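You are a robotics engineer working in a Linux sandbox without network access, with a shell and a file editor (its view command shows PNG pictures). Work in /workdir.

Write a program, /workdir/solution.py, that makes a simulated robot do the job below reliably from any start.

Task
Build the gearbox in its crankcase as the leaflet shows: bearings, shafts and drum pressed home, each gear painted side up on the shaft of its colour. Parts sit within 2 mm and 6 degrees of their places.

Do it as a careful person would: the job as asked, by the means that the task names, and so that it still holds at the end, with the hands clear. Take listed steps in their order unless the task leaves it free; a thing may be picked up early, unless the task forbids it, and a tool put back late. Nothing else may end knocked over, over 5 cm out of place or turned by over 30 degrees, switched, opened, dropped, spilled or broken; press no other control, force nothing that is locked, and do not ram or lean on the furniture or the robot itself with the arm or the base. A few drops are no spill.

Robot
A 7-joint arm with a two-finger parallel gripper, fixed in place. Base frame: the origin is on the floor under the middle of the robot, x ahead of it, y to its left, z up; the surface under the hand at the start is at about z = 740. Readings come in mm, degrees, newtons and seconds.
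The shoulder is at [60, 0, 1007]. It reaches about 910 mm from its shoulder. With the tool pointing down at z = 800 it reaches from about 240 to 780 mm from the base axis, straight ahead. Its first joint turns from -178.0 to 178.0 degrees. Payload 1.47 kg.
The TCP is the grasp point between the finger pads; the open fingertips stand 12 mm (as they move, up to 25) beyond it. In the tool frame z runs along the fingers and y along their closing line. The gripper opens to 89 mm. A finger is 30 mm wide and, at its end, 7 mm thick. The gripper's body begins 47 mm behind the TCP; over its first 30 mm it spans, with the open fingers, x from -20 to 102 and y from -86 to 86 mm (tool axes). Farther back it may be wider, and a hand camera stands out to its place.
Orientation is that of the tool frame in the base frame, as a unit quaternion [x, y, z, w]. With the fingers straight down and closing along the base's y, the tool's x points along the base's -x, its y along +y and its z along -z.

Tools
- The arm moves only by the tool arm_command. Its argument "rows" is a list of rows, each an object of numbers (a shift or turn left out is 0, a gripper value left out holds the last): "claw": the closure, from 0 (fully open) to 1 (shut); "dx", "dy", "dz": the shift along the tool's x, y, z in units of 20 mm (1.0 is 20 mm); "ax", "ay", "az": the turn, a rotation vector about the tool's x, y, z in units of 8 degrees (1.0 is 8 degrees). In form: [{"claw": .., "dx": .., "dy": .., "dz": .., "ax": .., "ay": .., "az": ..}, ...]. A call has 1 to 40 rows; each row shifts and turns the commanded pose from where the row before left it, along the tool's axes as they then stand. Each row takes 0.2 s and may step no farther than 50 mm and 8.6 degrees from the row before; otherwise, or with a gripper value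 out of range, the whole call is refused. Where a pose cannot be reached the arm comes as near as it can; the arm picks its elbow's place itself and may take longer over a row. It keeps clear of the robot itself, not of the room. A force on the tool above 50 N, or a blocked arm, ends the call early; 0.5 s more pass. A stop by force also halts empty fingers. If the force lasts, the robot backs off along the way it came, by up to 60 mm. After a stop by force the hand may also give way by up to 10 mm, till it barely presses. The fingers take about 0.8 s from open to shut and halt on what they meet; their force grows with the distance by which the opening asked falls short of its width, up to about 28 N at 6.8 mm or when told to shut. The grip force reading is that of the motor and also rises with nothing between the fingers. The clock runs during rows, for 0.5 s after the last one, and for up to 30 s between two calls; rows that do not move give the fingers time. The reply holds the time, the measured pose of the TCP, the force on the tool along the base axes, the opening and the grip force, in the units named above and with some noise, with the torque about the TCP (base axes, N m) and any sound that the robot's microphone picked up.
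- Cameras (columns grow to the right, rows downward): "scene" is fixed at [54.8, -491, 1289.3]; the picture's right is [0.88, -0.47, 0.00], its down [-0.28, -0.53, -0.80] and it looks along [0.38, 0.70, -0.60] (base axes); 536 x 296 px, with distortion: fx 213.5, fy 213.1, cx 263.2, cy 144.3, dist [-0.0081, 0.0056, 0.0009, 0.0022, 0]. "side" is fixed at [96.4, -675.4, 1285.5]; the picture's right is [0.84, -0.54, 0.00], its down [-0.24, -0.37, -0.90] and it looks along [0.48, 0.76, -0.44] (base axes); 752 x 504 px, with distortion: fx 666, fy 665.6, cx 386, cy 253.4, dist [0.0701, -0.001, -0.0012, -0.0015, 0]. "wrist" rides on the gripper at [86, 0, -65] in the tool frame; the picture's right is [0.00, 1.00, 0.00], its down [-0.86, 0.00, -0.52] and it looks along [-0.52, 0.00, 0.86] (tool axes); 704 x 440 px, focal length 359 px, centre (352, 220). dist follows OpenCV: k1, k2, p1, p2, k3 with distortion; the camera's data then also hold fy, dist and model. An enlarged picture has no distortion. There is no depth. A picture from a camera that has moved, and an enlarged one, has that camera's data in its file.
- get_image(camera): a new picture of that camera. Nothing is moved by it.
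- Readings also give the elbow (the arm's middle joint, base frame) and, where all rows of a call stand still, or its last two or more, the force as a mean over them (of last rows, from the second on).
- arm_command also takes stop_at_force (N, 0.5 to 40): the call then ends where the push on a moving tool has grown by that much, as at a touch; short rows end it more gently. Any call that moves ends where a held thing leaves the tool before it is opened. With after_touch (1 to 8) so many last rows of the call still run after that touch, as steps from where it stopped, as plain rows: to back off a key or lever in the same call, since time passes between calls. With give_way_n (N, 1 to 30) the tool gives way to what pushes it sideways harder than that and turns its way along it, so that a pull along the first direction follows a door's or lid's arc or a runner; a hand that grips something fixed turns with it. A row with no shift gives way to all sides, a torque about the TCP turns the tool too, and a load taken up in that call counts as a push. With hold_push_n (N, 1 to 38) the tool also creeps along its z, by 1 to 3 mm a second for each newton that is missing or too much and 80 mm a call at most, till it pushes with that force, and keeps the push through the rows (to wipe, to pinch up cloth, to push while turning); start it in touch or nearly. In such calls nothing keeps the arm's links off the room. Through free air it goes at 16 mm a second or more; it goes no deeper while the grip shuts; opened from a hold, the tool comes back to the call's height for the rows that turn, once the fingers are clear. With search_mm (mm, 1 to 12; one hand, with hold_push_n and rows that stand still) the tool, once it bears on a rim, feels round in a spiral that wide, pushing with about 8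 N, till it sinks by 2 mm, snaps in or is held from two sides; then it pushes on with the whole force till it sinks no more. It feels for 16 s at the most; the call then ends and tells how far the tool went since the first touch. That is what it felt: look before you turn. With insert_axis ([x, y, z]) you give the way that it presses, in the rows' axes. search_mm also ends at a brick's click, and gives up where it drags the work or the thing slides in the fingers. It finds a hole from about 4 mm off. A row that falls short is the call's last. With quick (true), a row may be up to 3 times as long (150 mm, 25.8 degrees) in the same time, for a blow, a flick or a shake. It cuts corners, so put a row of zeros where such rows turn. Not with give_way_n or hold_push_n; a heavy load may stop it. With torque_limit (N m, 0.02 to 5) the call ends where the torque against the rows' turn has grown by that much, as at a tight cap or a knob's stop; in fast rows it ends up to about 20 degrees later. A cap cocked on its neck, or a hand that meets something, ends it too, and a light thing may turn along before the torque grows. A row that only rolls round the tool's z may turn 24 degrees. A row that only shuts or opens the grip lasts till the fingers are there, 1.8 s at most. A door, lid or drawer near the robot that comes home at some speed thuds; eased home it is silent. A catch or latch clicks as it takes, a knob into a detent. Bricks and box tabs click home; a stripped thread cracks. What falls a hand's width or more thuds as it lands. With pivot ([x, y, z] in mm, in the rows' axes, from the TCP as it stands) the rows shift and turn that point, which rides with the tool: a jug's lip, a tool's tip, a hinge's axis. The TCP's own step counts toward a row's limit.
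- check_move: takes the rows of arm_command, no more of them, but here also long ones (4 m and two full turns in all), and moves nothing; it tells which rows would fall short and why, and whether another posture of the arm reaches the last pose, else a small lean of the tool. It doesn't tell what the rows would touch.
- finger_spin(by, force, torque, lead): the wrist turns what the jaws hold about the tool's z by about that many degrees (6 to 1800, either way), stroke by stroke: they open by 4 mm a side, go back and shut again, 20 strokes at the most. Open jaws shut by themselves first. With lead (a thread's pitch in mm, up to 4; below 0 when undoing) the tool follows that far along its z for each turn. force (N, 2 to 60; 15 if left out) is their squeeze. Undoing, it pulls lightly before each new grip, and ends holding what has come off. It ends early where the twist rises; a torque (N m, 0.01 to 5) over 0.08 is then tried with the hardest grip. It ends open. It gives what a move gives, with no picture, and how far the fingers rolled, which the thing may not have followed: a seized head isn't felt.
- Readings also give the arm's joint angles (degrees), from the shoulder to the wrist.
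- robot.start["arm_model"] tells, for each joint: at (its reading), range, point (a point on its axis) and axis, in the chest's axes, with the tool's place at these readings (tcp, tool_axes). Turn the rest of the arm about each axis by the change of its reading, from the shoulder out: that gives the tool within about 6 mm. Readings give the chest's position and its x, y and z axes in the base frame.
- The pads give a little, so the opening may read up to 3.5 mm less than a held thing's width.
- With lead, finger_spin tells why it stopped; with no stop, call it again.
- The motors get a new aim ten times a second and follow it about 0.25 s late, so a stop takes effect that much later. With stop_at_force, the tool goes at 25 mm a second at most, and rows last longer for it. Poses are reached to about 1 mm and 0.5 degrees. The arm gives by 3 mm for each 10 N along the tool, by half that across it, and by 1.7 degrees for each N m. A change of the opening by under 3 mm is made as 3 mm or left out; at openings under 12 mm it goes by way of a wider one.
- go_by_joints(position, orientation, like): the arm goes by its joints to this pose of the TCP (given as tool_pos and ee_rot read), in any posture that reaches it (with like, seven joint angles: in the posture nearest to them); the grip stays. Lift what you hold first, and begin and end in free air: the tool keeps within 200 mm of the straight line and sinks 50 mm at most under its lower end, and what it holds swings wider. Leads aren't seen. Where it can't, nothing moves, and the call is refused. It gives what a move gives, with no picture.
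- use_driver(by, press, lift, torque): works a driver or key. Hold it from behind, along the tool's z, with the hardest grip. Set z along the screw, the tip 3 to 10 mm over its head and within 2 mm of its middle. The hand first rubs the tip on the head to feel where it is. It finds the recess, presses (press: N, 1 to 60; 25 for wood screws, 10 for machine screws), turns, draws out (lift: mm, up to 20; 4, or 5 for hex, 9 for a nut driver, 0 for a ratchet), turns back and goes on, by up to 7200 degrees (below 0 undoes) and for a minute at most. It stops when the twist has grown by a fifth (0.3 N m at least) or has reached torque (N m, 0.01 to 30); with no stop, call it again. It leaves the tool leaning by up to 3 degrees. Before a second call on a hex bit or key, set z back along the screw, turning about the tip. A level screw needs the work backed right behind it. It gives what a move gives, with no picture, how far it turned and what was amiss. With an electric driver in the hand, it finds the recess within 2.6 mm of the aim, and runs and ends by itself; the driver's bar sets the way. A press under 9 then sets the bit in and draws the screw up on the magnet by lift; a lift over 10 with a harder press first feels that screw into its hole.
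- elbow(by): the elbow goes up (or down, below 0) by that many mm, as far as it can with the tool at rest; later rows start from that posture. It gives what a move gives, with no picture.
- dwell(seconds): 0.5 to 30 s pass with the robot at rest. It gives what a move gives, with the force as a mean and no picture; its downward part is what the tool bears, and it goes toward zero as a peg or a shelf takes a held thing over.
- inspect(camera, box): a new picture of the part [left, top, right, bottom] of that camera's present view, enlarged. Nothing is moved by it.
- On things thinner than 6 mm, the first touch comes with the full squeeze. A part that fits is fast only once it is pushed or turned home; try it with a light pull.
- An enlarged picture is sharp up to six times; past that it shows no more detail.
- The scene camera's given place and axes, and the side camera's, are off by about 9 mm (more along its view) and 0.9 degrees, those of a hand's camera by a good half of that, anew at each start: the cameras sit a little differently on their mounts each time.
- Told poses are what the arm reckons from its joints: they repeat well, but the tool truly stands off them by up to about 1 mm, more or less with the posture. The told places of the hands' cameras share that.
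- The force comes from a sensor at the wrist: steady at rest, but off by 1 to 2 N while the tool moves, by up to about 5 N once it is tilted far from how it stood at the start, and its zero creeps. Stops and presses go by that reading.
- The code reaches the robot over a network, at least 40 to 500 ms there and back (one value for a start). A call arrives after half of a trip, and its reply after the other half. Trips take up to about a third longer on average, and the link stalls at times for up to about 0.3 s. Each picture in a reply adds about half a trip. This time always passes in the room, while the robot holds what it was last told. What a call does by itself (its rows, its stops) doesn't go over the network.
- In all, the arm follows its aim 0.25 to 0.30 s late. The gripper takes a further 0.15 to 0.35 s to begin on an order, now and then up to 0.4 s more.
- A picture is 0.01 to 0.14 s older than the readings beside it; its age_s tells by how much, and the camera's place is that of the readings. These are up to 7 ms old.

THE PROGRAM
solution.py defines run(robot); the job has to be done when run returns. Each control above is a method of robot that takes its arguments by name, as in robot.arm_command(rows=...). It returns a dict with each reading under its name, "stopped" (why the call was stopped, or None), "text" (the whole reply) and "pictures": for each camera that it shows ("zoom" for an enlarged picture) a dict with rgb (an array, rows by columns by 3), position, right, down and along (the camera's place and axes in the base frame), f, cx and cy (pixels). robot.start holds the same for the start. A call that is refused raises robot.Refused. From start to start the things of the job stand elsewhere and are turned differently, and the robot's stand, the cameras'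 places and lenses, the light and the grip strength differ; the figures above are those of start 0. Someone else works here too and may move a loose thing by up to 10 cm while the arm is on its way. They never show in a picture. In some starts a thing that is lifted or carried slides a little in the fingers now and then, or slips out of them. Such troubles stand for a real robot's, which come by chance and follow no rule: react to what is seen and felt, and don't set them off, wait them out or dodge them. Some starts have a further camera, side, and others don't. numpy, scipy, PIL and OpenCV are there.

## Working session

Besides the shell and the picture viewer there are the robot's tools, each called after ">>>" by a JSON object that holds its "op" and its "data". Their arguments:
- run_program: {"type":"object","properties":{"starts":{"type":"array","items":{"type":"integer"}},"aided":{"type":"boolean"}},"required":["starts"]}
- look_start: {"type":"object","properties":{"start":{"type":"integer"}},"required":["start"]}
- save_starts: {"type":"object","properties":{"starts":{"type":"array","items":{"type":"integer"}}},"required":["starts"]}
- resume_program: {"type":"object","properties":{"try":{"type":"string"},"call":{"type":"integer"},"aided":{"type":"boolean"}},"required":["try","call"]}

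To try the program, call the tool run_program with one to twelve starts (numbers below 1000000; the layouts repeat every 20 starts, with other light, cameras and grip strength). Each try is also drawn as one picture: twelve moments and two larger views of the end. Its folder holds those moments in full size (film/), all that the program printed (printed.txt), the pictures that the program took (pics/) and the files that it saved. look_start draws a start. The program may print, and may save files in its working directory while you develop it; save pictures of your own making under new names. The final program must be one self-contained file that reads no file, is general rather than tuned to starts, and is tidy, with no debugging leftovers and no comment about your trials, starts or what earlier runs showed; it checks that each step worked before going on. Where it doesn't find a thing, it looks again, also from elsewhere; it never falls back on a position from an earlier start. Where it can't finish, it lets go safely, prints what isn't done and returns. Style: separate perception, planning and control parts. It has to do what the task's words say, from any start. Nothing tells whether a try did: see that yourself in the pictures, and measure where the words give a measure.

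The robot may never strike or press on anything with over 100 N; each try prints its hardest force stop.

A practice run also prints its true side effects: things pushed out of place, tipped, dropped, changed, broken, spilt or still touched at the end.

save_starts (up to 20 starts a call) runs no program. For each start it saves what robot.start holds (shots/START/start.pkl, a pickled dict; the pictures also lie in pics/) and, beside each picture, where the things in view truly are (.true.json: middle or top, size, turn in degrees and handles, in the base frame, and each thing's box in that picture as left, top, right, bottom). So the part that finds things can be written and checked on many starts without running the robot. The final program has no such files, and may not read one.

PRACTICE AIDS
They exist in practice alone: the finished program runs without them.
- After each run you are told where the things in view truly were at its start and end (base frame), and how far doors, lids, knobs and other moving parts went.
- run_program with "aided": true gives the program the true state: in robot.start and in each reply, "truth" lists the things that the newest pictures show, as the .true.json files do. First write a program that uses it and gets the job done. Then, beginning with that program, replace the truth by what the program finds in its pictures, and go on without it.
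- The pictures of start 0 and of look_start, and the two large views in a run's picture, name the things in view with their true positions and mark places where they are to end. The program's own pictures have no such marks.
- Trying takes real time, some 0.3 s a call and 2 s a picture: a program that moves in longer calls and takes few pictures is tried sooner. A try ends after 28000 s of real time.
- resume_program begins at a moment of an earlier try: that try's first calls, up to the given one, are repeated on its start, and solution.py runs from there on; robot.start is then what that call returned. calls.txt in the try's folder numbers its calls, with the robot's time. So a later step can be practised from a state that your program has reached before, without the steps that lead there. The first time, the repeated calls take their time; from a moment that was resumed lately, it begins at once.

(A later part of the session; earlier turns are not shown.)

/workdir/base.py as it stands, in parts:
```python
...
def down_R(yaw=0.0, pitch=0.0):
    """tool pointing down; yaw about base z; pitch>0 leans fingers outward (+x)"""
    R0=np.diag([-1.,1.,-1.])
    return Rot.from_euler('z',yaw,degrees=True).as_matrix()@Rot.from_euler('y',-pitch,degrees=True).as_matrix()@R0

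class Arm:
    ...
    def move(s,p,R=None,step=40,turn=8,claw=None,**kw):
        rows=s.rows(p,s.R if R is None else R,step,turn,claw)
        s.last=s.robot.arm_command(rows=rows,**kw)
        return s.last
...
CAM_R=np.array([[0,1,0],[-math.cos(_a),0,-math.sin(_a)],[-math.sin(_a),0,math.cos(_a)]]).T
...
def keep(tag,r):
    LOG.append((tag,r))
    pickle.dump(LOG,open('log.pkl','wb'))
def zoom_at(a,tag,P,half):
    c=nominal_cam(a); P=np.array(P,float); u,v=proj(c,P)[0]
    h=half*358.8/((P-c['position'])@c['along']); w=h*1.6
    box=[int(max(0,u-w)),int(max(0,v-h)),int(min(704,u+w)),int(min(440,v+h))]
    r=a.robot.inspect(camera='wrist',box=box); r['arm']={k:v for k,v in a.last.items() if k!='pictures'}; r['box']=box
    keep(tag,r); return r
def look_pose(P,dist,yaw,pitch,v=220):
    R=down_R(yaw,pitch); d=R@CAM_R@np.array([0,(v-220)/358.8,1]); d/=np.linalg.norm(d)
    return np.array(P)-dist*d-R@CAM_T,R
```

>>> {"op": "run_program", "data": {"starts": [0]}}

```text
start 0: the program ran to its end; ended at 47 s after 44 calls; force stops 0; side effects: none; picture: runs/003_start0/film.png
truly, at the start (base frame, mm): biggest yellow-ringed gear middle [729.0, 323.0, 746.0], turned -121.0 degrees; big yellow-ringed gear middle [517.0, 132.0, 746.0], turned -128.0 degrees; small yellow-ringed gear middle [585.0, 210.0, 746.0], turned -95.0 degrees; smallest yellow-ringed gear middle [510.0, 366.0, 746.0], turned -124.0 degrees; small blue-ringed gear middle [609.0, -93.0, 746.0], turned -81.0 degrees; medium blue-ringed gear middle [538.0, 280.0, 746.0], turned -55.0 degrees; big blue-ringed gear middle [532.0, -48.0, 746.0], turned -76.0 degrees; red-ringed gear middle [676.0, -320.0, 746.0], turned -88.0 degrees; gearbox bearing middle [686.0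, -114.0, 745.0], turned -112.0 degrees; gearbox bearing middle [452.0, -139.0, 745.0], turned -71.0 degrees; mainshaft middle [740.0, -140.0, 793.0], turned -90.0 degrees; countershaft middle [740.0, -190.0, 787.0], turned -90.0 degrees; kick-start spindle middle [740.0, -240.0, 778.0], turned -90.0 degrees; shift drum middle [740.0, -295.0, 782.0], turned -90.0 degrees
truly, at the end (base frame, mm): biggest yellow-ringed gear middle [729.0, 323.0, 746.0], turned -121.0 degrees; big yellow-ringed gear middle [517.0, 132.0, 746.0], turned -128.0 degrees; small yellow-ringed gear middle [585.0, 210.0, 746.0], turned -95.0 degrees; smallest yellow-ringed gear middle [510.0, 366.0, 746.0], turned -124.0 degrees; small blue-ringed gear middle [609.0, -93.0, 746.0], turned -81.0 degrees; medium blue-ringed gear middle [538.0, 280.0, 746.0], turned -55.0 degrees; big blue-ringed gear middle [532.0, -48.0, 746.0], turned -76.0 degrees; red-ringed gear middle [676.0, -320.0, 746.0], turned -88.0 degrees; gearbox bearing middle [686.0, -114.0, 745.0], turned -112.0 degrees; gearbox bearing middle [452.0, -139.0, 745.0], turned -71.0 degrees; mainshaft middle [740.0, -140.0, 793.0], turned -90.0 degrees; countershaft middle [740.0, -190.0, 787.0], turned -90.0 degrees; kick-start spindle middle [740.0, -240.0, 778.0], turned -90.0 degrees; shift drum middle [740.0, -295.0, 782.0], turned -90.0 degrees
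.1, 1006.9], 'chest axes': [[1.0, 0.0, 0.0], [0.0, 1.0, 0.0], [0.0, 0.0, 1.0]]} []
p1 {'stopped': None, 'time_s': 28.5, 'tool_pos': [329.4, 56.9, 771.8], 'ee_rot': [0.717, 0.623, -0.159, 0.27], 'ft_force': [-0.7, -2.0, 0.5], 'moment': [0.28, -0.1, 0.11], 'grip_width': 88.8, 'grasp_force': 0.1, 'joint angles': [-55.0, 82.0, 90.9, 151.6, -88.1, 119.8, 13.8], 'elbow': [269.3, -207.1, 1047.9], "joints allow a turn about the tool's z of": [160.0, -180.0], 'chest position': [0.0, -0.1, 1006.9], 'chest axes': [[1.0, 0.0, 0.0], [0.0, 1.0, 0.0], [0.0, 0.0, 1.0]]} []
p2 {'stopped': None, 'time_s': 34.0, 'tool_pos': [734.2, 158.1, 838.8], 'ee_rot': [0.727, 0.679, 0.097, 0.039], 'ft_force': [-0.4, 0.6, -0.4], 'moment': [-0.07, -0.09, -0.02], 'grip_width': 88.8, 'grasp_force': 0.0, 'joint angles': [-29.0, 93.0, 103.2, 75.2, -101.3, 91.0, -41.5], 'elbow': [341.1, -97.0, 1004.1], "joints allow a turn about the tool's z of": [220.0, -130.0], 'chest position': [0.0, -0.1, 1006.9], 'chest axes': [[1.0, 0.0, 0.0], [0.0, 1.0, 0.0], [0.0, 0.0, 1.0]]} []
p3 {'stopped': None, 'time_s': 38.1, 'tool_pos': [738.6, 207.3, 832.9], 'ee_rot': [0.731, 0.653, -0.063, 0.187], 'ft_force': [-0.9, -1.3, 0.7], 'moment': [0.21, -0.11, 0.08], 'grip_width': 88.8, 'grasp_force': 0.0, 'joint angles': [0.6, 83.9, 90.2, 44.9, -107.3, 102.6, -41.1], 'elbow': [350.9, 55.0, 1037.9], "joints allow a turn about the tool's z of": [220.0, -130.0], 'chest position': [0.0, -0.1, 1006.9], 'chest axes': [[1.0, 0.0, 0.0], [0.0, 1.0, 0.0], [0.0, 0.0, 1.0]]} []
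p4 {'stopped': None, 'time_s': 42.4, 'tool_pos': [561.7, 206.7, 797.1], 'ee_rot': [0.731, 0.654, -0.063, 0.186], 'ft_force': [-0.7, -1.0, -0.4], 'moment': [0.12, -0.11, 0.06], 'grip_width': 88.8, 'grasp_force': 0.1, 'joint angles': [-27.3, 87.1, 93.6, 103.3, -100.7, 110.8, -10.4], 'elbow': [344.1, -87.9, 1024.9], "joints allow a turn about the tool's z of": [190.0, -160.0], 'chest position': [0.0, -0.1, 1006.9], 'chest axes': [[1.0, 0.0, 0.0], [0.0, 1.0, 0.0], [0.0, 0.0, 1.0]]} []
p5 {'stopped': None, 'time_s': 46.3, 'tool_pos': [472.0, 243.3, 791.9], 'ee_rot': [0.727, 0.679, 0.094, 0.039], 'ft_force': [-0.5, 0.5, -0.6], 'moment': [-0.06, -0.09, -0.02], 'grip_width': 88.8, 'grasp_force': 0.0, 'joint angles': [-46.8, 96.9, 95.5, 130.4, -102.2, 93.1, -4.1], 'elbow': [297.9, -176.9, 977.1], "joints allow a turn about the tool's z of": [180.0, -170.0], 'chest position': [0.0, -0.1, 1006.9], 'chest axes': [[1.0, 0.0, 0.0], [0.0, 1.0, 0.0], [0.0, 0.0, 1.0]]} []
```

```bash
cd /workdir; python3 - <<'E'
import re
for l in open('runs/003_start0/printed.txt'):
    t,d=l.split(' ',1); d=eval(d[:d.rindex('}')+1]); print(t,d['stopped'],d['tool_pos'],d['ee_rot'],d['joint angles'])
E
ls runs/003_start0 runs/003_start0/*/ | head -70
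```

```text
j None [480.2, -0.4, 1000.4] [0.002, 1.0, 0.0, 0.001] [27.9, -11.9, -25.9, 122.8, -5.6, 68.0, -175.2]
m None [640.5, 100.9, 1089.5] [0.001, 0.954, 0.001, 0.3] [30.7, -2.5, -19.0, 113.5, -12.7, 35.2, -160.4]
m0 None [642.8, 36.3, 894.8] [-0.002, 1.0, 0.002, 0.001] [0.2, 25.5, 3.9, 95.1, -1.7, 59.3, -175.6]
m1 None [698.4, 35.4, 893.6] [-0.002, 0.991, 0.001, -0.132] [1.8, 62.2, 3.6, 31.7, -2.1, 101.3, -176.4]
m2 None [550.2, 35.3, 877.3] [0.001, 0.976, 0.001, 0.217] [-6.4, 0.3, 10.1, 143.4, -7.7, 11.5, -168.9]
m3 None [621.8, 23.6, 887.5] [-0.346, 0.936, -0.015, 0.06] [-60.1, 78.7, 99.0, 104.0, -81.2, 90.4, -175.5]
m4 None [621.5, 24.7, 887.1] [-0.351, 0.934, -0.014, 0.059] [-59.1, 83.6, 102.4, 103.9, -85.1, 95.0, -175.5]
m5 None [635.1, 36.3, 890.3] [-0.349, 0.937, -0.028, 0.021] [-50.0, 88.5, 107.3, 95.8, -90.7, 106.2, -175.6]
m6 None [635.0, 36.3, 890.1] [-0.35, 0.936, -0.029, 0.022] [-50.0, 88.4, 107.3, 95.9, -90.8, 106.2, -175.5]
p0 None [428.5, 49.1, 800.9] [0.717, 0.624, -0.159, 0.269] [-53.4, 80.9, 93.4, 137.2, -92.7, 120.3, -0.9]
p1 None [329.4, 56.9, 771.8] [0.717, 0.623, -0.159, 0.27] [-55.0, 82.0, 90.9, 151.6, -88.1, 119.8, 13.8]
p2 None [734.2, 158.1, 838.8] [0.727, 0.679, 0.097, 0.039] [-29.0, 93.0, 103.2, 75.2, -101.3, 91.0, -41.5]
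p3 None [738.6, 207.3, 832.9] [0.731, 0.653, -0.063, 0.187] [0.6, 83.9, 90.2, 44.9, -107.3, 102.6, -41.1]
p4 None [561.7, 206.7, 797.1] [0.731, 0.654, -0.063, 0.186] [-27.3, 87.1, 93.6, 103.3, -100.7, 110.8, -10.4]
p5 None [472.0, 243.3, 791.9] [0.727, 0.679, 0.094, 0.039] [-46.8, 96.9, 95.5, 130.4, -102.2, 93.1, -4.1]
runs/003_start0:
calls.txt
film
film.png
log.pkl
pics
printed.txt
solution.py

runs/003_start0/film/:
00_0s.png
01_7s.png
02_7s.png
03_14s.png
04_22s.png
05_27s.png
06_27s.png
07_33s.png
08_38s.png
09_44s.png
10_44s.png
11_47s.png

runs/003_start0/pics/:
000_scene.json
000_scene.png
000_side.json
000_side.png
000_wrist.json
000_wrist.png
003_wrist.json
003_wrist.png
004_zoom.json
004_zoom.png
005_zoom.json
005_zoom.png
008_zoom.json
008_zoom.png
010_zoom.json
010_zoom.png
012_zoom.json
012_zoom.png
015_zoom.json
015_zoom.png
017_zoom.json
017_zoom.png
019_zoom.json
019_zoom.png
021_zoom.json
021_zoom.png
027_zoom.json
027_zoom.png
032_zoom.json
032_zoom.png
037_zoom.json
037_zoom.png
042_zoom.json
042_zoom.png
046_zoom.json
046_zoom.png
051_zoom.json
051_zoom.png
```

```bash
cd /workdir; python3 -c "
import cv2, numpy as np
P='runs/003_start0/pics/'
ims=[cv2.imread(P+f'{i:03d}_zoom.png')[::-1,::-1] for i in (4,5,8,10)]
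cv2.imwrite('tmp/a.png',np.vstack([np.hstack(ims[:2]),np.hstack(ims[2:])]))
"
```

```text
(no output)
```

View /workdir/tmp/a.png

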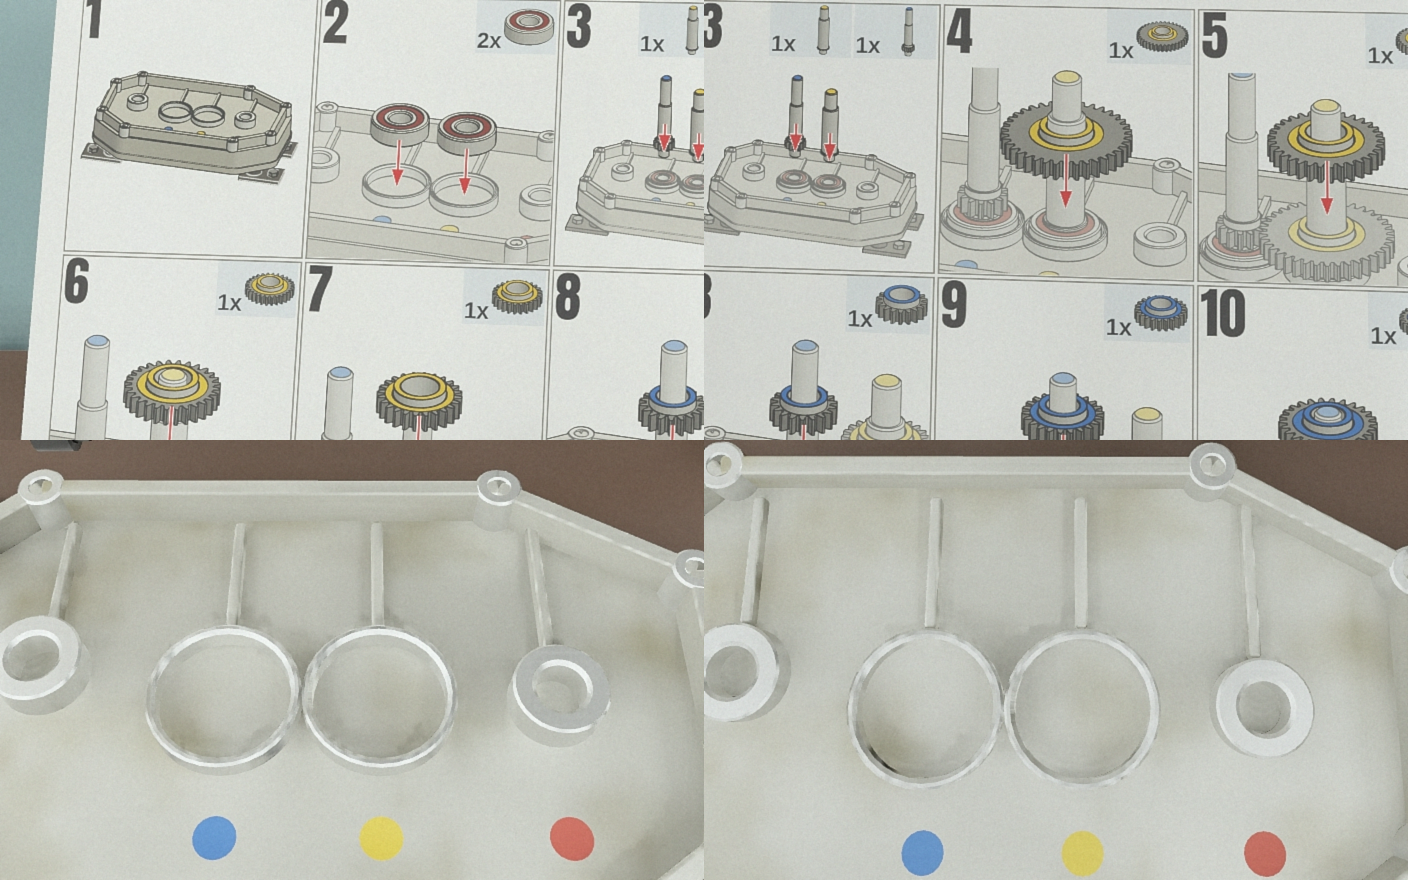

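```bash
cd /workdir; cat >> base.py <<'E'
def brief(tag,r):
    R=Rot.from_quat(r['ee_rot']).as_matrix()
    print(tag,r['time_s'],r['stopped'],r['tool_pos'],'z',np.round(R[:,2],3).tolist(),'yaw %.1f'%(math.degrees(math.atan2(R[1,1],R[0,1]))-90),'F',r['ft_force'],'w',r['grip_width'],r['grasp_force'],'q',r['joint angles'])
def sync(a,r=None):
    if r is not None: a.last=r
    a.p=np.array(a.last['tool_pos'],float); a.R=Rot.from_quat(a.last['ee_rot']).as_matrix()
def joints(a,p,R,like):
    r=a.robot.go_by_joints(position=list(map(float,p)),orientation=Rot.from_matrix(R).as_quat().tolist(),like=like)
    a.last=r; a.p=np.array(p,float); a.R=R; return r
def still(a,n=2,claw=None,**kw):
    if claw is not None: a.claw=claw
    a.last=a.robot.arm_command(rows=[dict(claw=a.claw)]*n,**kw); return a.last
E
cat > e3.py <<'E'
def run(robot):
    a=Arm(robot)
    brief('j',joints(a,[480,0,950],down_R(90),[0,0,0,110,0,70,90]))
    for i in range(3): brief('still',still(a))
    for d in (0.3,0.3,0.3,0.3,-0.3,-0.3,-0.3,-0.3): brief('small %s'%d,a.move(a.p+[d,0,0]))
    brief('big',a.move([400,0,850])); brief('still',still(a)); r=robot.dwell(seconds=1); brief('dwell',r)
    for c in (0,0.2,0.4,0.5,0.6,0.7,0.8,0.9,1.0):
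        brief('claw %s'%c,still(a,5,claw=c))
        if c in (0,0.6,1.0):
            keep('fing%s'%c,robot.get_image(camera='wrist'))
        brief('pre',a.move([400,0,775]))
        r=a.move([400,0,745],step=2,stop_at_force=3); brief('touch',r)
        if c==0: print(r['text'])
        sync(a); brief('still',still(a,3)); sync(a); brief('up',a.move([400,0,800],down_R(90)))
    still(a,5,claw=0)
    a.move([500,0,920])
    C=[660,35,765]
    for i,(yaw,pitch,d,v) in enumerate([(90,0,220,200),(90,-25,220,150),(90,25,220,220),(45,0,220,200),(135,-10,260,150),(30,-10,240,150),(90,0,320,100)]):
        p,R=look_pose(C,d,yaw,pitch,v); r=a.move(p,R); brief('m%d'%i,r); print(p); brief('s',still(a))
        zoom_at(a,'case%d'%i,C,60)
    brief('m',a.move([520,0,950],down_R(90)))
    brief('m',a.move([520,0,950],down_R(-0.1+45)))
    brief('j',joints(a,[520,0,950],down_R(-90),[0,0,0,110,0,70,-90]))
    for i,(yaw,pitch,d,v) in enumerate([(-90,0,220,200),(-90,-25,220,150),(-45,0,220,200),(-135,-10,260,150)]):
        p,R=look_pose(C,d,yaw,pitch,v); r=a.move(p,R); brief('m%d'%i,r); print(p); brief('s',still(a))
        zoom_at(a,'caseb%d'%i,C,60)
E
cat base.py e3.py > solution.py
```

```text
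(no output)
```

>>> {"op": "run_program", "data": {"starts": [0]}}

```text
start 0: the program ran to its end; ended at 148 s after 101 calls; force stops 0; side effects: none; picture: runs/004_start0/film.png
truly, at the start (base frame, mm): biggest yellow-ringed gear middle [729.0, 323.0, 746.0], turned -121.0 degrees; big yellow-ringed gear middle [517.0, 132.0, 746.0], turned -128.0 degrees; small yellow-ringed gear middle [585.0, 210.0, 746.0], turned -95.0 degrees; smallest yellow-ringed gear middle [510.0, 366.0, 746.0], turned -124.0 degrees; small blue-ringed gear middle [609.0, -93.0, 746.0], turned -81.0 degrees; medium blue-ringed gear middle [538.0, 280.0, 746.0], turned -55.0 degrees; big blue-ringed gear middle [532.0, -48.0, 746.0], turned -76.0 degrees; red-ringed gear middle [676.0, -320.0, 746.0], turned -88.0 degrees; gearbox bearing middle [686.0, -114.0, 745.0], turned -112.0 degrees; gearbox bearing middle [452.0, -139.0, 745.0], turned -71.0 degrees; mainshaft middle [740.0, -140.0, 793.0], turned -90.0 degrees; countershaft middle [740.0, -190.0, 787.0], turned -90.0 degrees; kick-start spindle middle [740.0, -240.0, 778.0], turned -90.0 degrees; shift drum middle [740.0, -295.0, 782.0], turned -90.0 degrees
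truly, at the end (base frame, mm): biggest yellow-ringed gear middle [729.0, 323.0, 746.0], turned -121.0 degrees; big yellow-ringed gear middle [517.0, 132.0, 746.0], turned -128.0 degrees; small yellow-ringed gear middle [585.0, 210.0, 746.0], turned -95.0 degrees; smallest yellow-ringed gear middle [510.0, 366.0, 746.0], turned -124.0 degrees; small blue-ringed gear middle [609.0, -93.0, 746.0], turned -81.0 degrees; medium blue-ringed gear middle [538.0, 280.0, 746.0], turned -55.0 degrees; big blue-ringed gear middle [532.0, -48.0, 746.0], turned -76.0 degrees; red-ringed gear middle [676.0, -320.0, 746.0], turned -88.0 degrees; gearbox bearing middle [686.0, -114.0, 745.0], turned -112.0 degrees; gearbox bearing middle [452.0, -139.0, 745.0], turned -71.0 degrees; mainshaft middle [740.0, -140.0, 793.0], turned -90.0 degrees; countershaft middle [740.0, -190.0, 787.0], turned -90.0 degrees; kick-start spindle middle [740.0, -240.0, 778.0], turned -90.0 degrees; shift drum middle [740.0, -295.0, 782.0], turned -90.0 degrees; leaflet middle [918.0, 101.0, 873.0], turned -94.0 degrees
w -225.1 F [-0.5, -0.2, -0.4] w 88.8 0.0 q [-0.2, 18.4, 9.2, 99.5, -12.8, 56.8, 59.9]
m5 117.1 None [687.1, 49.2, 923.3] z [-0.145, -0.082, -0.986] yaw 30.0 F [0.7, -0.5, 0.3] w 88.8 0.1 q [10.0, 43.9, -7.3, 59.7, 1.1, 85.4, 154.2]
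[686.90619683  50.53429999 922.28989771]
s 118.2 None [686.8, 49.0, 922.9] z [-0.147, -0.081, -0.986] yaw 30.1 F [0.5, -0.6, 0.4] w 88.8 0.1 q [10.0, 43.9, -7.3, 59.8, 1.0, 85.3, 154.1]
m6 120.7 None [659.2, 49.4, 1012.4] z [-0.003, 0.006, -1.0] yaw -269.8 F [0.0, 0.4, -0.5] w 88.8 0.1 q [1.0, 25.8, 4.9, 75.1, -1.8, 79.2, 95.7]
[ 660.           50.60789984 1012.16174051]
s 121.8 None [659.9, 48.9, 1012.7] z [-0.003, 0.006, -1.0] yaw 89.8 F [0.1, 0.2, -0.5] w 88.8 0.0 q [1.1, 25.9, 4.8, 75.0, -1.8, 79.2, 95.8]
m 123.8 None [519.2, -1.8, 950.5] z [0.003, 0.006, -1.0] yaw 89.8 F [0.1, -0.1, -0.2] w 88.8 0.0 q [-2.9, -1.0, 2.5, 120.9, 0.4, 60.0, 89.6]
m 125.6 None [519.5, -1.5, 950.4] z [0.002, 0.005, -1.0] yaw 44.7 F [0.3, -0.2, -0.3] w 88.8 0.0 q [-3.1, -1.0, 2.8, 120.9, 0.4, 59.9, 134.8]
j 130.9 None [520.4, -0.1, 950.2] z [-0.001, -0.001, -1.0] yaw -90.3 F [0.2, 0.1, -0.3] w 88.8 0.1 q [-1.4, -0.7, 1.4, 120.5, 0.0, 60.2, -89.7]
m0 133.2 None [660.0, 52.3, 894.5] z [-0.003, -0.0, -1.0] yaw -89.8 F [-0.1, -0.1, -0.2] w 88.8 0.0 q [2.3, 29.2, 3.4, 89.4, -1.9, 61.5, -84.0]
[660.          52.316143   894.23124001]
s 135.1 None [660.0, 52.3, 894.5] z [-0.003, -0.0, -1.0] yaw -89.8 F [0.0, 0.1, -0.3] w 88.8 0.1 q [2.3, 29.2, 3.4, 89.4, -1.9, 61.5, -84.0]
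m1 137.6 None [660.2, -34.1, 890.0] z [0.001, 0.421, -0.907] yaw -89.9 F [0.8, 1.4, -0.9] w 88.8 0.1 q [-18.9, 33.4, 9.4, 86.0, 20.9, 67.2, -110.2]
[660.         -34.0323091  888.96052856]
s 139.5 None [660.0, -33.9, 888.8] z [0.001, 0.421, -0.907] yaw -89.9 F [0.6, 1.1, -1.1] w 88.8 0.0 q [-18.9, 33.5, 9.4, 86.1, 20.9, 67.1, -110.2]
m2 141.8 None [647.9, 46.2, 894.5] z [0.0, -0.004, -1.0] yaw -45.2 F [-0.1, -0.4, -0.3] w 88.8 0.1 q [-2.9, 26.9, 9.1, 93.4, -5.0, 60.0, -127.1]
[647.75563786  47.24436214 894.23124001]
s 142.9 None [647.7, 47.1, 894.5] z [0.002, -0.001, -1.0] yaw -45.3 F [0.0, 0.1, -0.1] w 88.8 0.0 q [-2.9, 26.9, 9.1, 93.4, -4.9, 60.1, -127.0]
m3 146.3 None [640.4, 15.7, 941.9] z [0.122, 0.122, -0.985] yaw -135.2 F [-0.7, 1.0, -0.7] w 88.8 0.0 q [0.7, 17.2, -1.7, 101.2, 9.3, 55.0, -50.5]
[640.52595725  15.52595725 941.97624312]
s 147.4 None [640.5, 15.6, 941.6] z [0.122, 0.122, -0.985] yaw -135.1 F [-0.3, 0.8, -0.6] w 88.8 0.1 q [0.7, 17.2, -1.7, 101.2, 9.2, 55.0, -50.6]
```

```bash
cd /workdir; cut -d' ' -f1-30 runs/004_start0/printed.txt | sed 's/ q .*//' | head -98
```

```text
j 5.2 None [480.3, -0.5, 950.3] z [0.0, -0.003, -1.0] yaw 90.0 F [0.1, 0.2, -0.1] w 88.8 0.0
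still 6.3 None [480.3, -0.1, 950.2] z [0.0, -0.003, -1.0] yaw -269.9 F [0.2, 0.0, 0.0] w 88.8 0.1
still 7.4 None [480.3, -0.1, 950.2] z [0.0, -0.003, -1.0] yaw -269.9 F [0.2, -0.2, 0.1] w 88.8 0.0
still 8.5 None [480.3, -0.1, 950.2] z [0.0, -0.003, -1.0] yaw -269.9 F [0.2, -0.1, -0.2] w 88.8 0.1
small 0.3 9.4 None [480.3, -0.1, 950.2] z [0.0, -0.003, -1.0] yaw -269.9 F [0.3, -0.1, 0.1] w 88.8 0.1
small 0.3 10.2 None [480.3, -0.1, 950.2] z [0.0, -0.003, -1.0] yaw -269.9 F [0.3, 0.0, 0.0] w 88.8 0.2
small 0.3 11.2 None [481.2, -0.3, 949.9] z [0.0, -0.003, -1.0] yaw -269.9 F [0.2, 0.1, 0.0] w 88.8 0.1
small 0.3 12.0 None [481.1, -0.3, 949.9] z [0.0, -0.003, -1.0] yaw -269.9 F [0.0, -0.1, -0.2] w 88.8 0.0
small -0.3 12.9 None [481.2, -0.3, 949.9] z [0.0, -0.003, -1.0] yaw -269.9 F [0.1, -0.1, 0.0] w 88.8 0.2
small -0.3 13.8 None [480.1, 0.0, 950.3] z [0.0, -0.003, -1.0] yaw -269.9 F [-0.1, -0.1, -0.3] w 88.8 0.1
small -0.3 14.7 None [480.2, -0.1, 950.3] z [0.0, -0.003, -1.0] yaw -269.9 F [-0.1, -0.2, 0.1] w 88.8 0.0
small -0.3 15.6 None [480.2, -0.1, 950.3] z [0.0, -0.003, -1.0] yaw -269.9 F [0.0, -0.2, -0.1] w 88.8 0.1
big 17.1 None [400.4, 0.2, 850.3] z [0.001, -0.001, -1.0] yaw -269.9 F [0.0, -0.2, 0.2] w 88.8 0.0
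still 18.2 None [399.7, 0.4, 849.9] z [0.0, -0.003, -1.0] yaw -269.9 F [-0.1, 0.3, -0.3] w 88.8 0.1
dwell 19.9 None [399.7, 0.4, 849.8] z [0.0, -0.003, -1.0] yaw -269.9 F [-0.2, 0.0, -0.2] w 88.8 0.0
claw 0 21.5 None [399.7, 0.4, 849.8] z [0.0, -0.003, -1.0] yaw -269.9 F [-0.1, 0.3, -0.2] w 88.8 0.1
pre 22.9 None [400.3, -0.2, 775.6] z [-0.001, -0.001, -1.0] yaw -269.9 F [0.3, -0.3, -0.1] w 88.8 0.1
touch 26.2 stopped in row 13: the force on the tool changed by as much as was asked; the commanded pose now lies on the row's line, as far along
time_s: 26.2
tool_pos: [400.0, 0.0, 752.3]
ee_rot: [0.708, -0.707, 0.001, 0.001]
ft_force: [0.1, -0.3, 0.1]
moment: [0.05, 0.01, 0.0]
grip_width: 88.8
grasp_force: 0.1
joint angles: [-3.4, 4.4, 3.3, 155.8, -1.1, 19.7, 90.8]
elbow: [134.9, -1.0, 1294.9]
joints allow a turn about the tool's z of: [80.0, -270.0]
chest position: [0.0, -0.1, 1006.9]
chest axes: [[1.0, 0.0, 0.0], [0.0, 1.0, 0.0], [0.0, 0.0, 1.0]]
stopped in row 13: the force on the tool changed by as much as was asked; the commanded pose now lies on the row's line, as far along as the
still 27.5 None [399.9, 0.0, 752.3] z [0.0, -0.003, -1.0] yaw -269.9 F [0.0, -0.4, 0.1] w 88.8 0.2
up 28.7 None [400.6, 0.0, 800.3] z [-0.0, 0.003, -1.0] yaw -269.8 F [0.1, -0.3, 0.0] w 88.8 0.0
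claw 0.2 31.0 None [400.4, 0.0, 800.0] z [-0.001, 0.001, -1.0] yaw -269.8 F [0.1, -0.3, -0.2] w 70.8 0.1
pre 31.9 None [399.5, -0.5, 774.2] z [-0.004, 0.001, -1.0] yaw -269.8 F [-0.1, -0.4, -0.2] w 70.8 0.1
touch 34.7 stopped in row 11: the force on the tool changed by as much as was asked; the commanded pose now lies on the row's line, as far along
still 36.0 None [400.2, 0.1, 758.5] z [-0.001, 0.001, -1.0] yaw -270.0 F [0.0, -0.3, 0.2] w 70.8 0.0
up 37.1 None [398.9, 0.1, 799.5] z [0.001, 0.001, -1.0] yaw -269.9 F [0.0, -0.2, -0.2] w 70.8 0.1
claw 0.4 39.4 None [399.1, 0.0, 799.4] z [-0.001, 0.001, -1.0] yaw -269.9 F [0.0, 0.0, -0.4] w 52.8 0.1
pre 40.2 None [399.9, 0.0, 775.5] z [-0.001, 0.001, -1.0] yaw -269.9 F [0.5, -0.5, 0.0] w 52.8 0.0
touch 42.6 stopped in row 8: the force on the tool changed by as much as was asked; the commanded pose now lies on the row's line, as far along
still 43.9 None [400.3, 0.3, 762.6] z [-0.001, 0.001, -1.0] yaw -269.9 F [0.2, 0.0, 0.1] w 52.8 0.0
up 44.8 None [399.1, -0.1, 799.8] z [0.001, 0.001, -1.0] yaw 90.0 F [0.0, -0.4, -0.1] w 52.8 0.0
claw 0.5 46.9 None [399.4, -0.0, 799.7] z [0.001, 0.001, -1.0] yaw -269.9 F [0.2, 0.0, -0.2] w 44.0 0.1
pre 47.8 None [398.8, -0.5, 774.2] z [-0.001, 0.001, -1.0] yaw -269.9 F [-0.2, 0.0, -0.3] w 44.0 0.0
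touch 50.0 stopped in row 8: the force on the tool changed by as much as was asked; the commanded pose now lies on the row's line, as far along
still 51.2 None [399.4, -0.5, 763.7] z [0.001, 0.001, -1.0] yaw -269.9 F [-0.4, -0.1, 0.3] w 44.0 0.0
up 52.1 None [399.8, 0.4, 799.4] z [0.004, -0.001, -1.0] yaw 89.5 F [0.1, 0.1, -0.3] w 44.0 0.1
claw 0.6 54.2 None [400.2, 0.5, 799.6] z [0.004, -0.001, -1.0] yaw 89.7 F [0.1, -0.1, 0.1] w 36.0 0.0
pre 55.4 None [400.2, 0.0, 775.5] z [0.004, -0.001, -1.0] yaw 89.5 F [-0.2, -0.1, -0.5] w 36.0 0.0
touch 57.5 stopped in row 7: the force on the tool changed by as much as was asked; the commanded pose now lies on the row's line, as far along
still 58.8 None [400.2, 0.3, 764.6] z [0.004, -0.001, -1.0] yaw 89.7 F [0.2, 0.1, 0.1] w 36.0 0.2
up 59.7 None [399.9, -0.1, 800.2] z [-0.0, 0.003, -1.0] yaw -269.8 F [0.3, 0.1, -0.3] w 36.0 0.1
claw 0.7 61.8 None [399.9, -0.4, 800.0] z [-0.001, 0.001, -1.0] yaw -269.8 F [0.5, 0.0, -0.3] w 26.8 0.1
pre 62.6 None [400.0, -0.1, 775.3] z [-0.004, 0.001, -1.0] yaw -269.9 F [0.1, -0.4, -0.1] w 26.8 0.1
touch 64.7 stopped in row 7: the force on the tool changed by as much as was asked; the commanded pose now lies on the row's line, as far along
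still 66.0 None [400.7, 0.0, 765.1] z [-0.001, 0.001, -1.0] yaw -269.9 F [0.2, 0.0, 0.1] w 26.8 0.3
up 66.9 None [399.1, 0.2, 799.5] z [-0.001, 0.001, -1.0] yaw -270.0 F [0.2, 0.1, -0.2] w 26.8 0.2
claw 0.8 69.0 None [399.3, 0.2, 799.7] z [-0.001, 0.001, -1.0] yaw -269.9 F [0.3, 0.1, -0.2] w 18.0 0.1
pre 69.9 None [398.7, -0.2, 774.3] z [-0.004, 0.001, -1.0] yaw -269.9 F [0.2, -0.1, -0.5] w 18.0 0.1
touch 71.9 stopped in row 7: the force on the tool changed by as much as was asked; the commanded pose now lies on the row's line, as far along
still 73.2 None [398.9, -0.2, 765.3] z [-0.001, 0.001, -1.0] yaw -269.9 F [0.0, -0.2, -0.1] w 18.0 0.0
up 74.1 None [400.3, 0.7, 800.0] z [0.004, -0.004, -1.0] yaw -270.0 F [-0.1, 0.4, -0.1] w 18.0 0.1
claw 0.9 76.2 None [400.3, 0.3, 800.1] z [0.004, -0.004, -1.0] yaw -270.0 F [0.2, 0.0, -0.2] w 8.0 0.1
pre 77.0 None [400.8, 0.2, 775.2] z [0.001, -0.004, -1.0] yaw -270.0 F [0.0, 0.3, -0.1] w 8.0 0.1
touch 79.1 stopped in row 7: the force on the tool changed by as much as was asked; the commanded pose now lies on the row's line, as far along
still 80.4 None [400.7, 0.3, 765.4] z [0.004, -0.004, -1.0] yaw -270.0 F [0.2, -0.3, 0.0] w 8.0 0.0
up 81.5 None [400.1, -0.1, 800.0] z [-0.004, -0.001, -1.0] yaw 90.0 F [0.1, 0.0, 0.0] w 8.0 0.1
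claw 1.0 83.5 None [400.0, -0.2, 799.8] z [-0.004, -0.001, -1.0] yaw 90.0 F [0.3, 0.1, -0.2] w 0.0 23.1
pre 84.7 None [399.4, -0.5, 774.7] z [-0.006, -0.003, -1.0] yaw 90.0 F [0.3, -0.1, -0.3] w 0.0 22.9
touch 86.8 stopped in row 7: the force on the tool changed by as much as was asked; the commanded pose now lies on the row's line, as far along
still 88.1 None [399.7, 0.1, 764.4] z [-0.006, -0.003, -1.0] yaw 90.0 F [0.0, 0.1, 0.1] w 0.0 22.4
up 89.0 None [399.3, -0.1, 800.2] z [0.001, 0.007, -1.0] yaw 90.0 F [-0.1, 0.1, 0.0] w 0.0 22.7
m0 95.0 None [659.9, 16.2, 894.1] z [-0.001, 0.007, -1.0] yaw -270.0 F [0.3, 0.1, -0.8] w 88.8 0.0
[660.          17.683857   894.23124001]
s 96.1 None [659.6, 16.0, 894.6] z [0.0, 0.006, -1.0] yaw 90.0 F [-0.1, 0.1, -0.1] w 88.8 0.1
m1 98.6 None [660.2, 102.3, 888.3] z [0.0, -0.421, -0.907] yaw 89.8 F [0.6, -1.2, -0.2] w 88.8 0.2
[660.         104.0323091  888.96052856]
s 100.5 None [660.3, 101.9, 889.1] z [0.002, -0.42, -0.908] yaw 89.9 F [-0.3, -1.3, 0.3] w 88.8 0.1
m2 103.6 None [660.2, -42.7, 865.0] z [0.005, 0.427, -0.904] yaw 89.7 F [1.0, 1.1, -1.4] w 88.8 0.0
[660.         -42.40392654 864.82019976]
s 105.5 None [659.7, -44.1, 864.9] z [0.005, 0.427, -0.904] yaw 89.7 F [0.6, 1.0, -1.2] w 88.8 0.0
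m3 107.8 None [647.4, 20.3, 895.1] z [0.005, 0.004, -1.0] yaw 44.8 F [-0.2, -0.4, -0.6] w 88.8 0.1
[647.75563786  22.75563786 894.23124001]
s 108.9 None [647.4, 20.7, 894.8] z [0.004, 0.006, -1.0] yaw 45.0 F [0.0, 0.1, -0.4] w 88.8 0.1
m4 112.3 None [640.6, 52.6, 941.8] z [0.123, -0.12, -0.985] yaw -224.9 F [-0.3, -0.2, -0.4] w 88.8 0.0
[640.52595725  54.47404275 941.97624312]
s 113.3 None [640.7, 52.7, 941.9] z [0.125, -0.119, -0.985] yaw -225.1 F [-0.5, -0.2, -0.4] w 88.8 0.0
m5 117.1 None [687.1, 49.2, 923.3] z [-0.145, -0.082, -0.986] yaw 30.0 F [0.7, -0.5, 0.3] w 88.8 0.1
[686.90619683  50.53429999 922.28989771]
s 118.2 None [686.8, 49.0, 922.9] z [-0.147, -0.081, -0.986] yaw 30.1 F [0.5, -0.6, 0.4] w 88.8 0.1
m6 120.7 None [659.2, 49.4, 1012.4] z [-0.003, 0.006, -1.0] yaw -269.8 F [0.0, 0.4, -0.5] w 88.8 0.1
[ 660.           50.60789984 1012.16174051]
s 121.8 None [659.9, 48.9, 1012.7] z [-0.003, 0.006, -1.0] yaw 89.8 F [0.1, 0.2, -0.5] w 88.8 0.0
m 123.8 None [519.2, -1.8, 950.5] z [0.003, 0.006, -1.0] yaw 89.8 F [0.1, -0.1, -0.2] w 88.8 0.0
m 125.6 None [519.5, -1.5, 950.4] z [0.002, 0.005, -1.0] yaw 44.7 F [0.3, -0.2, -0.3] w 88.8 0.0
j 130.9 None [520.4, -0.1, 950.2] z [-0.001, -0.001, -1.0] yaw -90.3 F [0.2, 0.1, -0.3] w 88.8 0.1
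m0 133.2 None [660.0, 52.3, 894.5] z [-0.003, -0.0, -1.0] yaw -89.8 F [-0.1, -0.1, -0.2] w 88.8 0.0
```

```bash
cd /workdir; grep -m1 "^stopped in" runs/004_start0/printed.txt; cat > cal1.py <<'E'
exec(open('/workdir/base.py').read())
from scipy.optimize import least_squares
import sys
L=pickle.load(open(sys.argv[1],'rb'))
def dots(rgb):
    lab=cv2.cvtColor(cv2.GaussianBlur(rgb,(0,0),1.0),cv2.COLOR_RGB2LAB).astype(float); a=lab[...,1]-128;b=lab[...,2]-128
    out={}
    for n,s,t in (('r',a,20),('y',b,30),('b',-b,15)):
        m=(s>t).astype(np.uint8); k,l,st,c=cv2.connectedComponentsWithStats(m)
        best=None
        for i in range(1,k):
            if st[i,4]>200 and st[i,4]/(st[i,2]*st[i,3])>0.7 and st[i,0]>0 and st[i,1]>0 and st[i,0]+st[i,2]<704 and st[i,1]+st[i,3]<440 and st[i,4]<3000: best=i
        if best: out[n]=c[best]
    return out
obs=[]
ims=[]
for tag,r in L:
    if tag.startswith('case'):
        p=r['pictures']['zoom']; d=dots(p['rgb']); print(tag,{k:np.round(v,1).tolist() for k,v in d.items()},p['f'],p['cx'],p['cy'],r['box']); ims.append(p['rgb'])
        R=Rot.from_quat(r['arm']['ee_rot']).as_matrix(); Rc=np.stack([p['right'],p['down'],p['along']],1)
        print('    ',np.round(R.T@(p['position']-r['arm']['tool_pos']),2),np.round(Rot.from_matrix(CAM_R.T@R.T@Rc).as_rotvec(degrees=True),2))
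        for k,v in d.items(): obs.append((p,k,v,tag))
def res(x):
    dR=Rot.from_rotvec(x[3:6],degrees=True).as_matrix(); out=[]
    for p,k,v,tag in obs:
        Rc=np.stack([p['right'],p['down'],p['along']],1); pos=p['position']+Rc@x[:3]; Rc=Rc@dR
        P=x[6+3*'ryb'.index(k):][:3]; d=Rc.T@(P-pos)
        out+=[((v[0]+.5-p['cx'])/p['f']-d[0]/d[2])*d[2],((v[1]+.5-p['cy'])/p['f']-d[1]/d[2])*d[2]]
    return np.array(out)
s=least_squares(res,np.r_[np.zeros(6),[630,-20,765],[630,20,765],[630,55,765]])
print(np.round(s.x[:6],2),np.round(s.x[6:].reshape(3,3),2),s.fun.std())
for o,r in zip(obs,s.fun.reshape(-1,2)): print(o[3],o[1],np.round(r,2),end=' | ')
ims+= [ims[0]*0]*(-len(ims)%3)
cv2.imwrite('tmp/a.png',cv2.resize(np.vstack([np.hstack(ims[j:j+3]) for j in range(0,len(ims),3)])[...,::-1],None,fx=.6,fy=.6,interpolation=cv2.INTER_AREA))
E
python3 cal1.py runs/004_start0/log.pkl
```

```text
stopped in row 13: the force on the tool changed by as much as was asked; the commanded pose now lies on the row's line, as far along as the tool got
case0 {'r': [556.7, 119.9], 'y': [535.3, 273.3], 'b': [519.6, 383.7]} 801.3 353.1 265.8 [195, 101, 508, 298]
     [ 86.73  -0.9  -65.09] [-0.04 -0.12 -0.02]
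case1 {'r': [548.0, 69.3], 'y': [544.1, 241.5], 'b': [540.7, 386.4]} 791.8 353.1 375.6 [192, 50, 511, 249]
     [ 86.87  -1.03 -64.94] [ 0.08 -0.03  0.09]
case2 {'r': [565.8, 201.0], 'y': [532.0, 291.9], 'b': [509.7, 350.2]} 807.0 353.1 221.1 [195, 122, 508, 317]
     [ 86.39  -0.81 -65.31] [-0.01 -0.09 -0.03]
case3 {'y': [498.9, 123.2], 'b': [593.1, 221.9]} 801.3 353.1 265.8 [195, 101, 508, 298]
     [ 85.88  -1.07 -65.21] [-0.01 -0.06  0.06]
case4 {'r': [575.2, 295.8], 'y': [457.0, 402.0]} 934.1 353.3 403.6 [217, 65, 486, 234]
     [ 87.46  -0.27 -65.17] [ 0.08 -0.06  0.05]
case5 {'y': [451.0, 43.4], 'b': [578.6, 125.4]} 862.1 353.2 389.4 [205, 58, 498, 241]
     [ 85.94  -1.07 -65.18] [-0.01 -0.12  0.04]
case6 {'r': [547.5, 91.5], 'y': [533.3, 266.5], 'b': [522.4, 399.7]} 1112.7 353.6 593.7 [238, 29, 465, 170]
     [ 87.13  -0.86 -65.2 ] [ 0.08 -0.12 -0.05]
caseb0 {'r': [120.0, 378.6], 'y': [95.7, 249.7], 'b': [70.0, 111.6]} 801.3 353.1 265.8 [195, 101, 508, 298]
     [ 85.5    0.66 -65.  ] [0.07 0.09 0.1 ]
caseb1 {'r': [96.7, 376.3], 'y': [91.2, 210.0], 'b': [86.4, 57.6]} 791.8 353.1 375.6 [192, 50, 511, 249]
     [ 86.02   0.82 -65.57] [0.04 0.01 0.02]
caseb2 {'r': [45.3, 217.6], 'y': [148.2, 102.7]} 801.3 353.1 265.8 [195, 101, 508, 298]
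     [ 85.3    0.33 -65.06] [ 0.04 -0.04  0.04]
caseb3 {'y': [164.3, 382.7], 'b': [56.9, 288.8]} 934.1 353.3 403.6 [217, 65, 486, 234]
     [ 86.73   1.01 -65.33] [0.1  0.02 0.14]
[ 8.47  0.22 -5.56  0.23  0.22 -0.23] [[603.77  -5.18 784.79]
 [603.66  37.35 784.87]
 [603.58  74.67 784.96]] 0.1071496731577182
case0 r [0.03 0.08] | case0 y [0.08 0.1 ] | case0 b [0.1  0.07] | case1 r [ 0.17 -0.06] | case1 y [ 0.19 -0.  ] | case1 b [0.17 0.01] | case2 r [-0.07  0.05] | case2 y [-0.01  0.03] | case2 b [-0.09 -0.08] | case3 y [-0.09 -0.03] | case3 b [-0.01 -0.01] | case4 r [-0.04 -0.07] | case4 y [-0.1  -0.01] | case5 y [-0.08 -0.01] | case5 b [-0.03  0.02] | case6 r [-0.14  0.  ] | case6 y [-0.08  0.12] | case6 b [-0.05  0.16] | caseb0 r [ 0.11 -0.11] | caseb0 y [ 0.01 -0.01] | caseb0 b [-0.04  0.06] | caseb1 r [-0.12  0.18] | caseb1 y [-0.16  0.12] | caseb1 b [-0.15  0.06] | caseb2 r [-0.02 -0.1 ] | caseb2 y [-0.07 -0.11] | caseb3 y [ 0.25 -0.22] | caseb3 b [ 0.24 -0.21] | 
```

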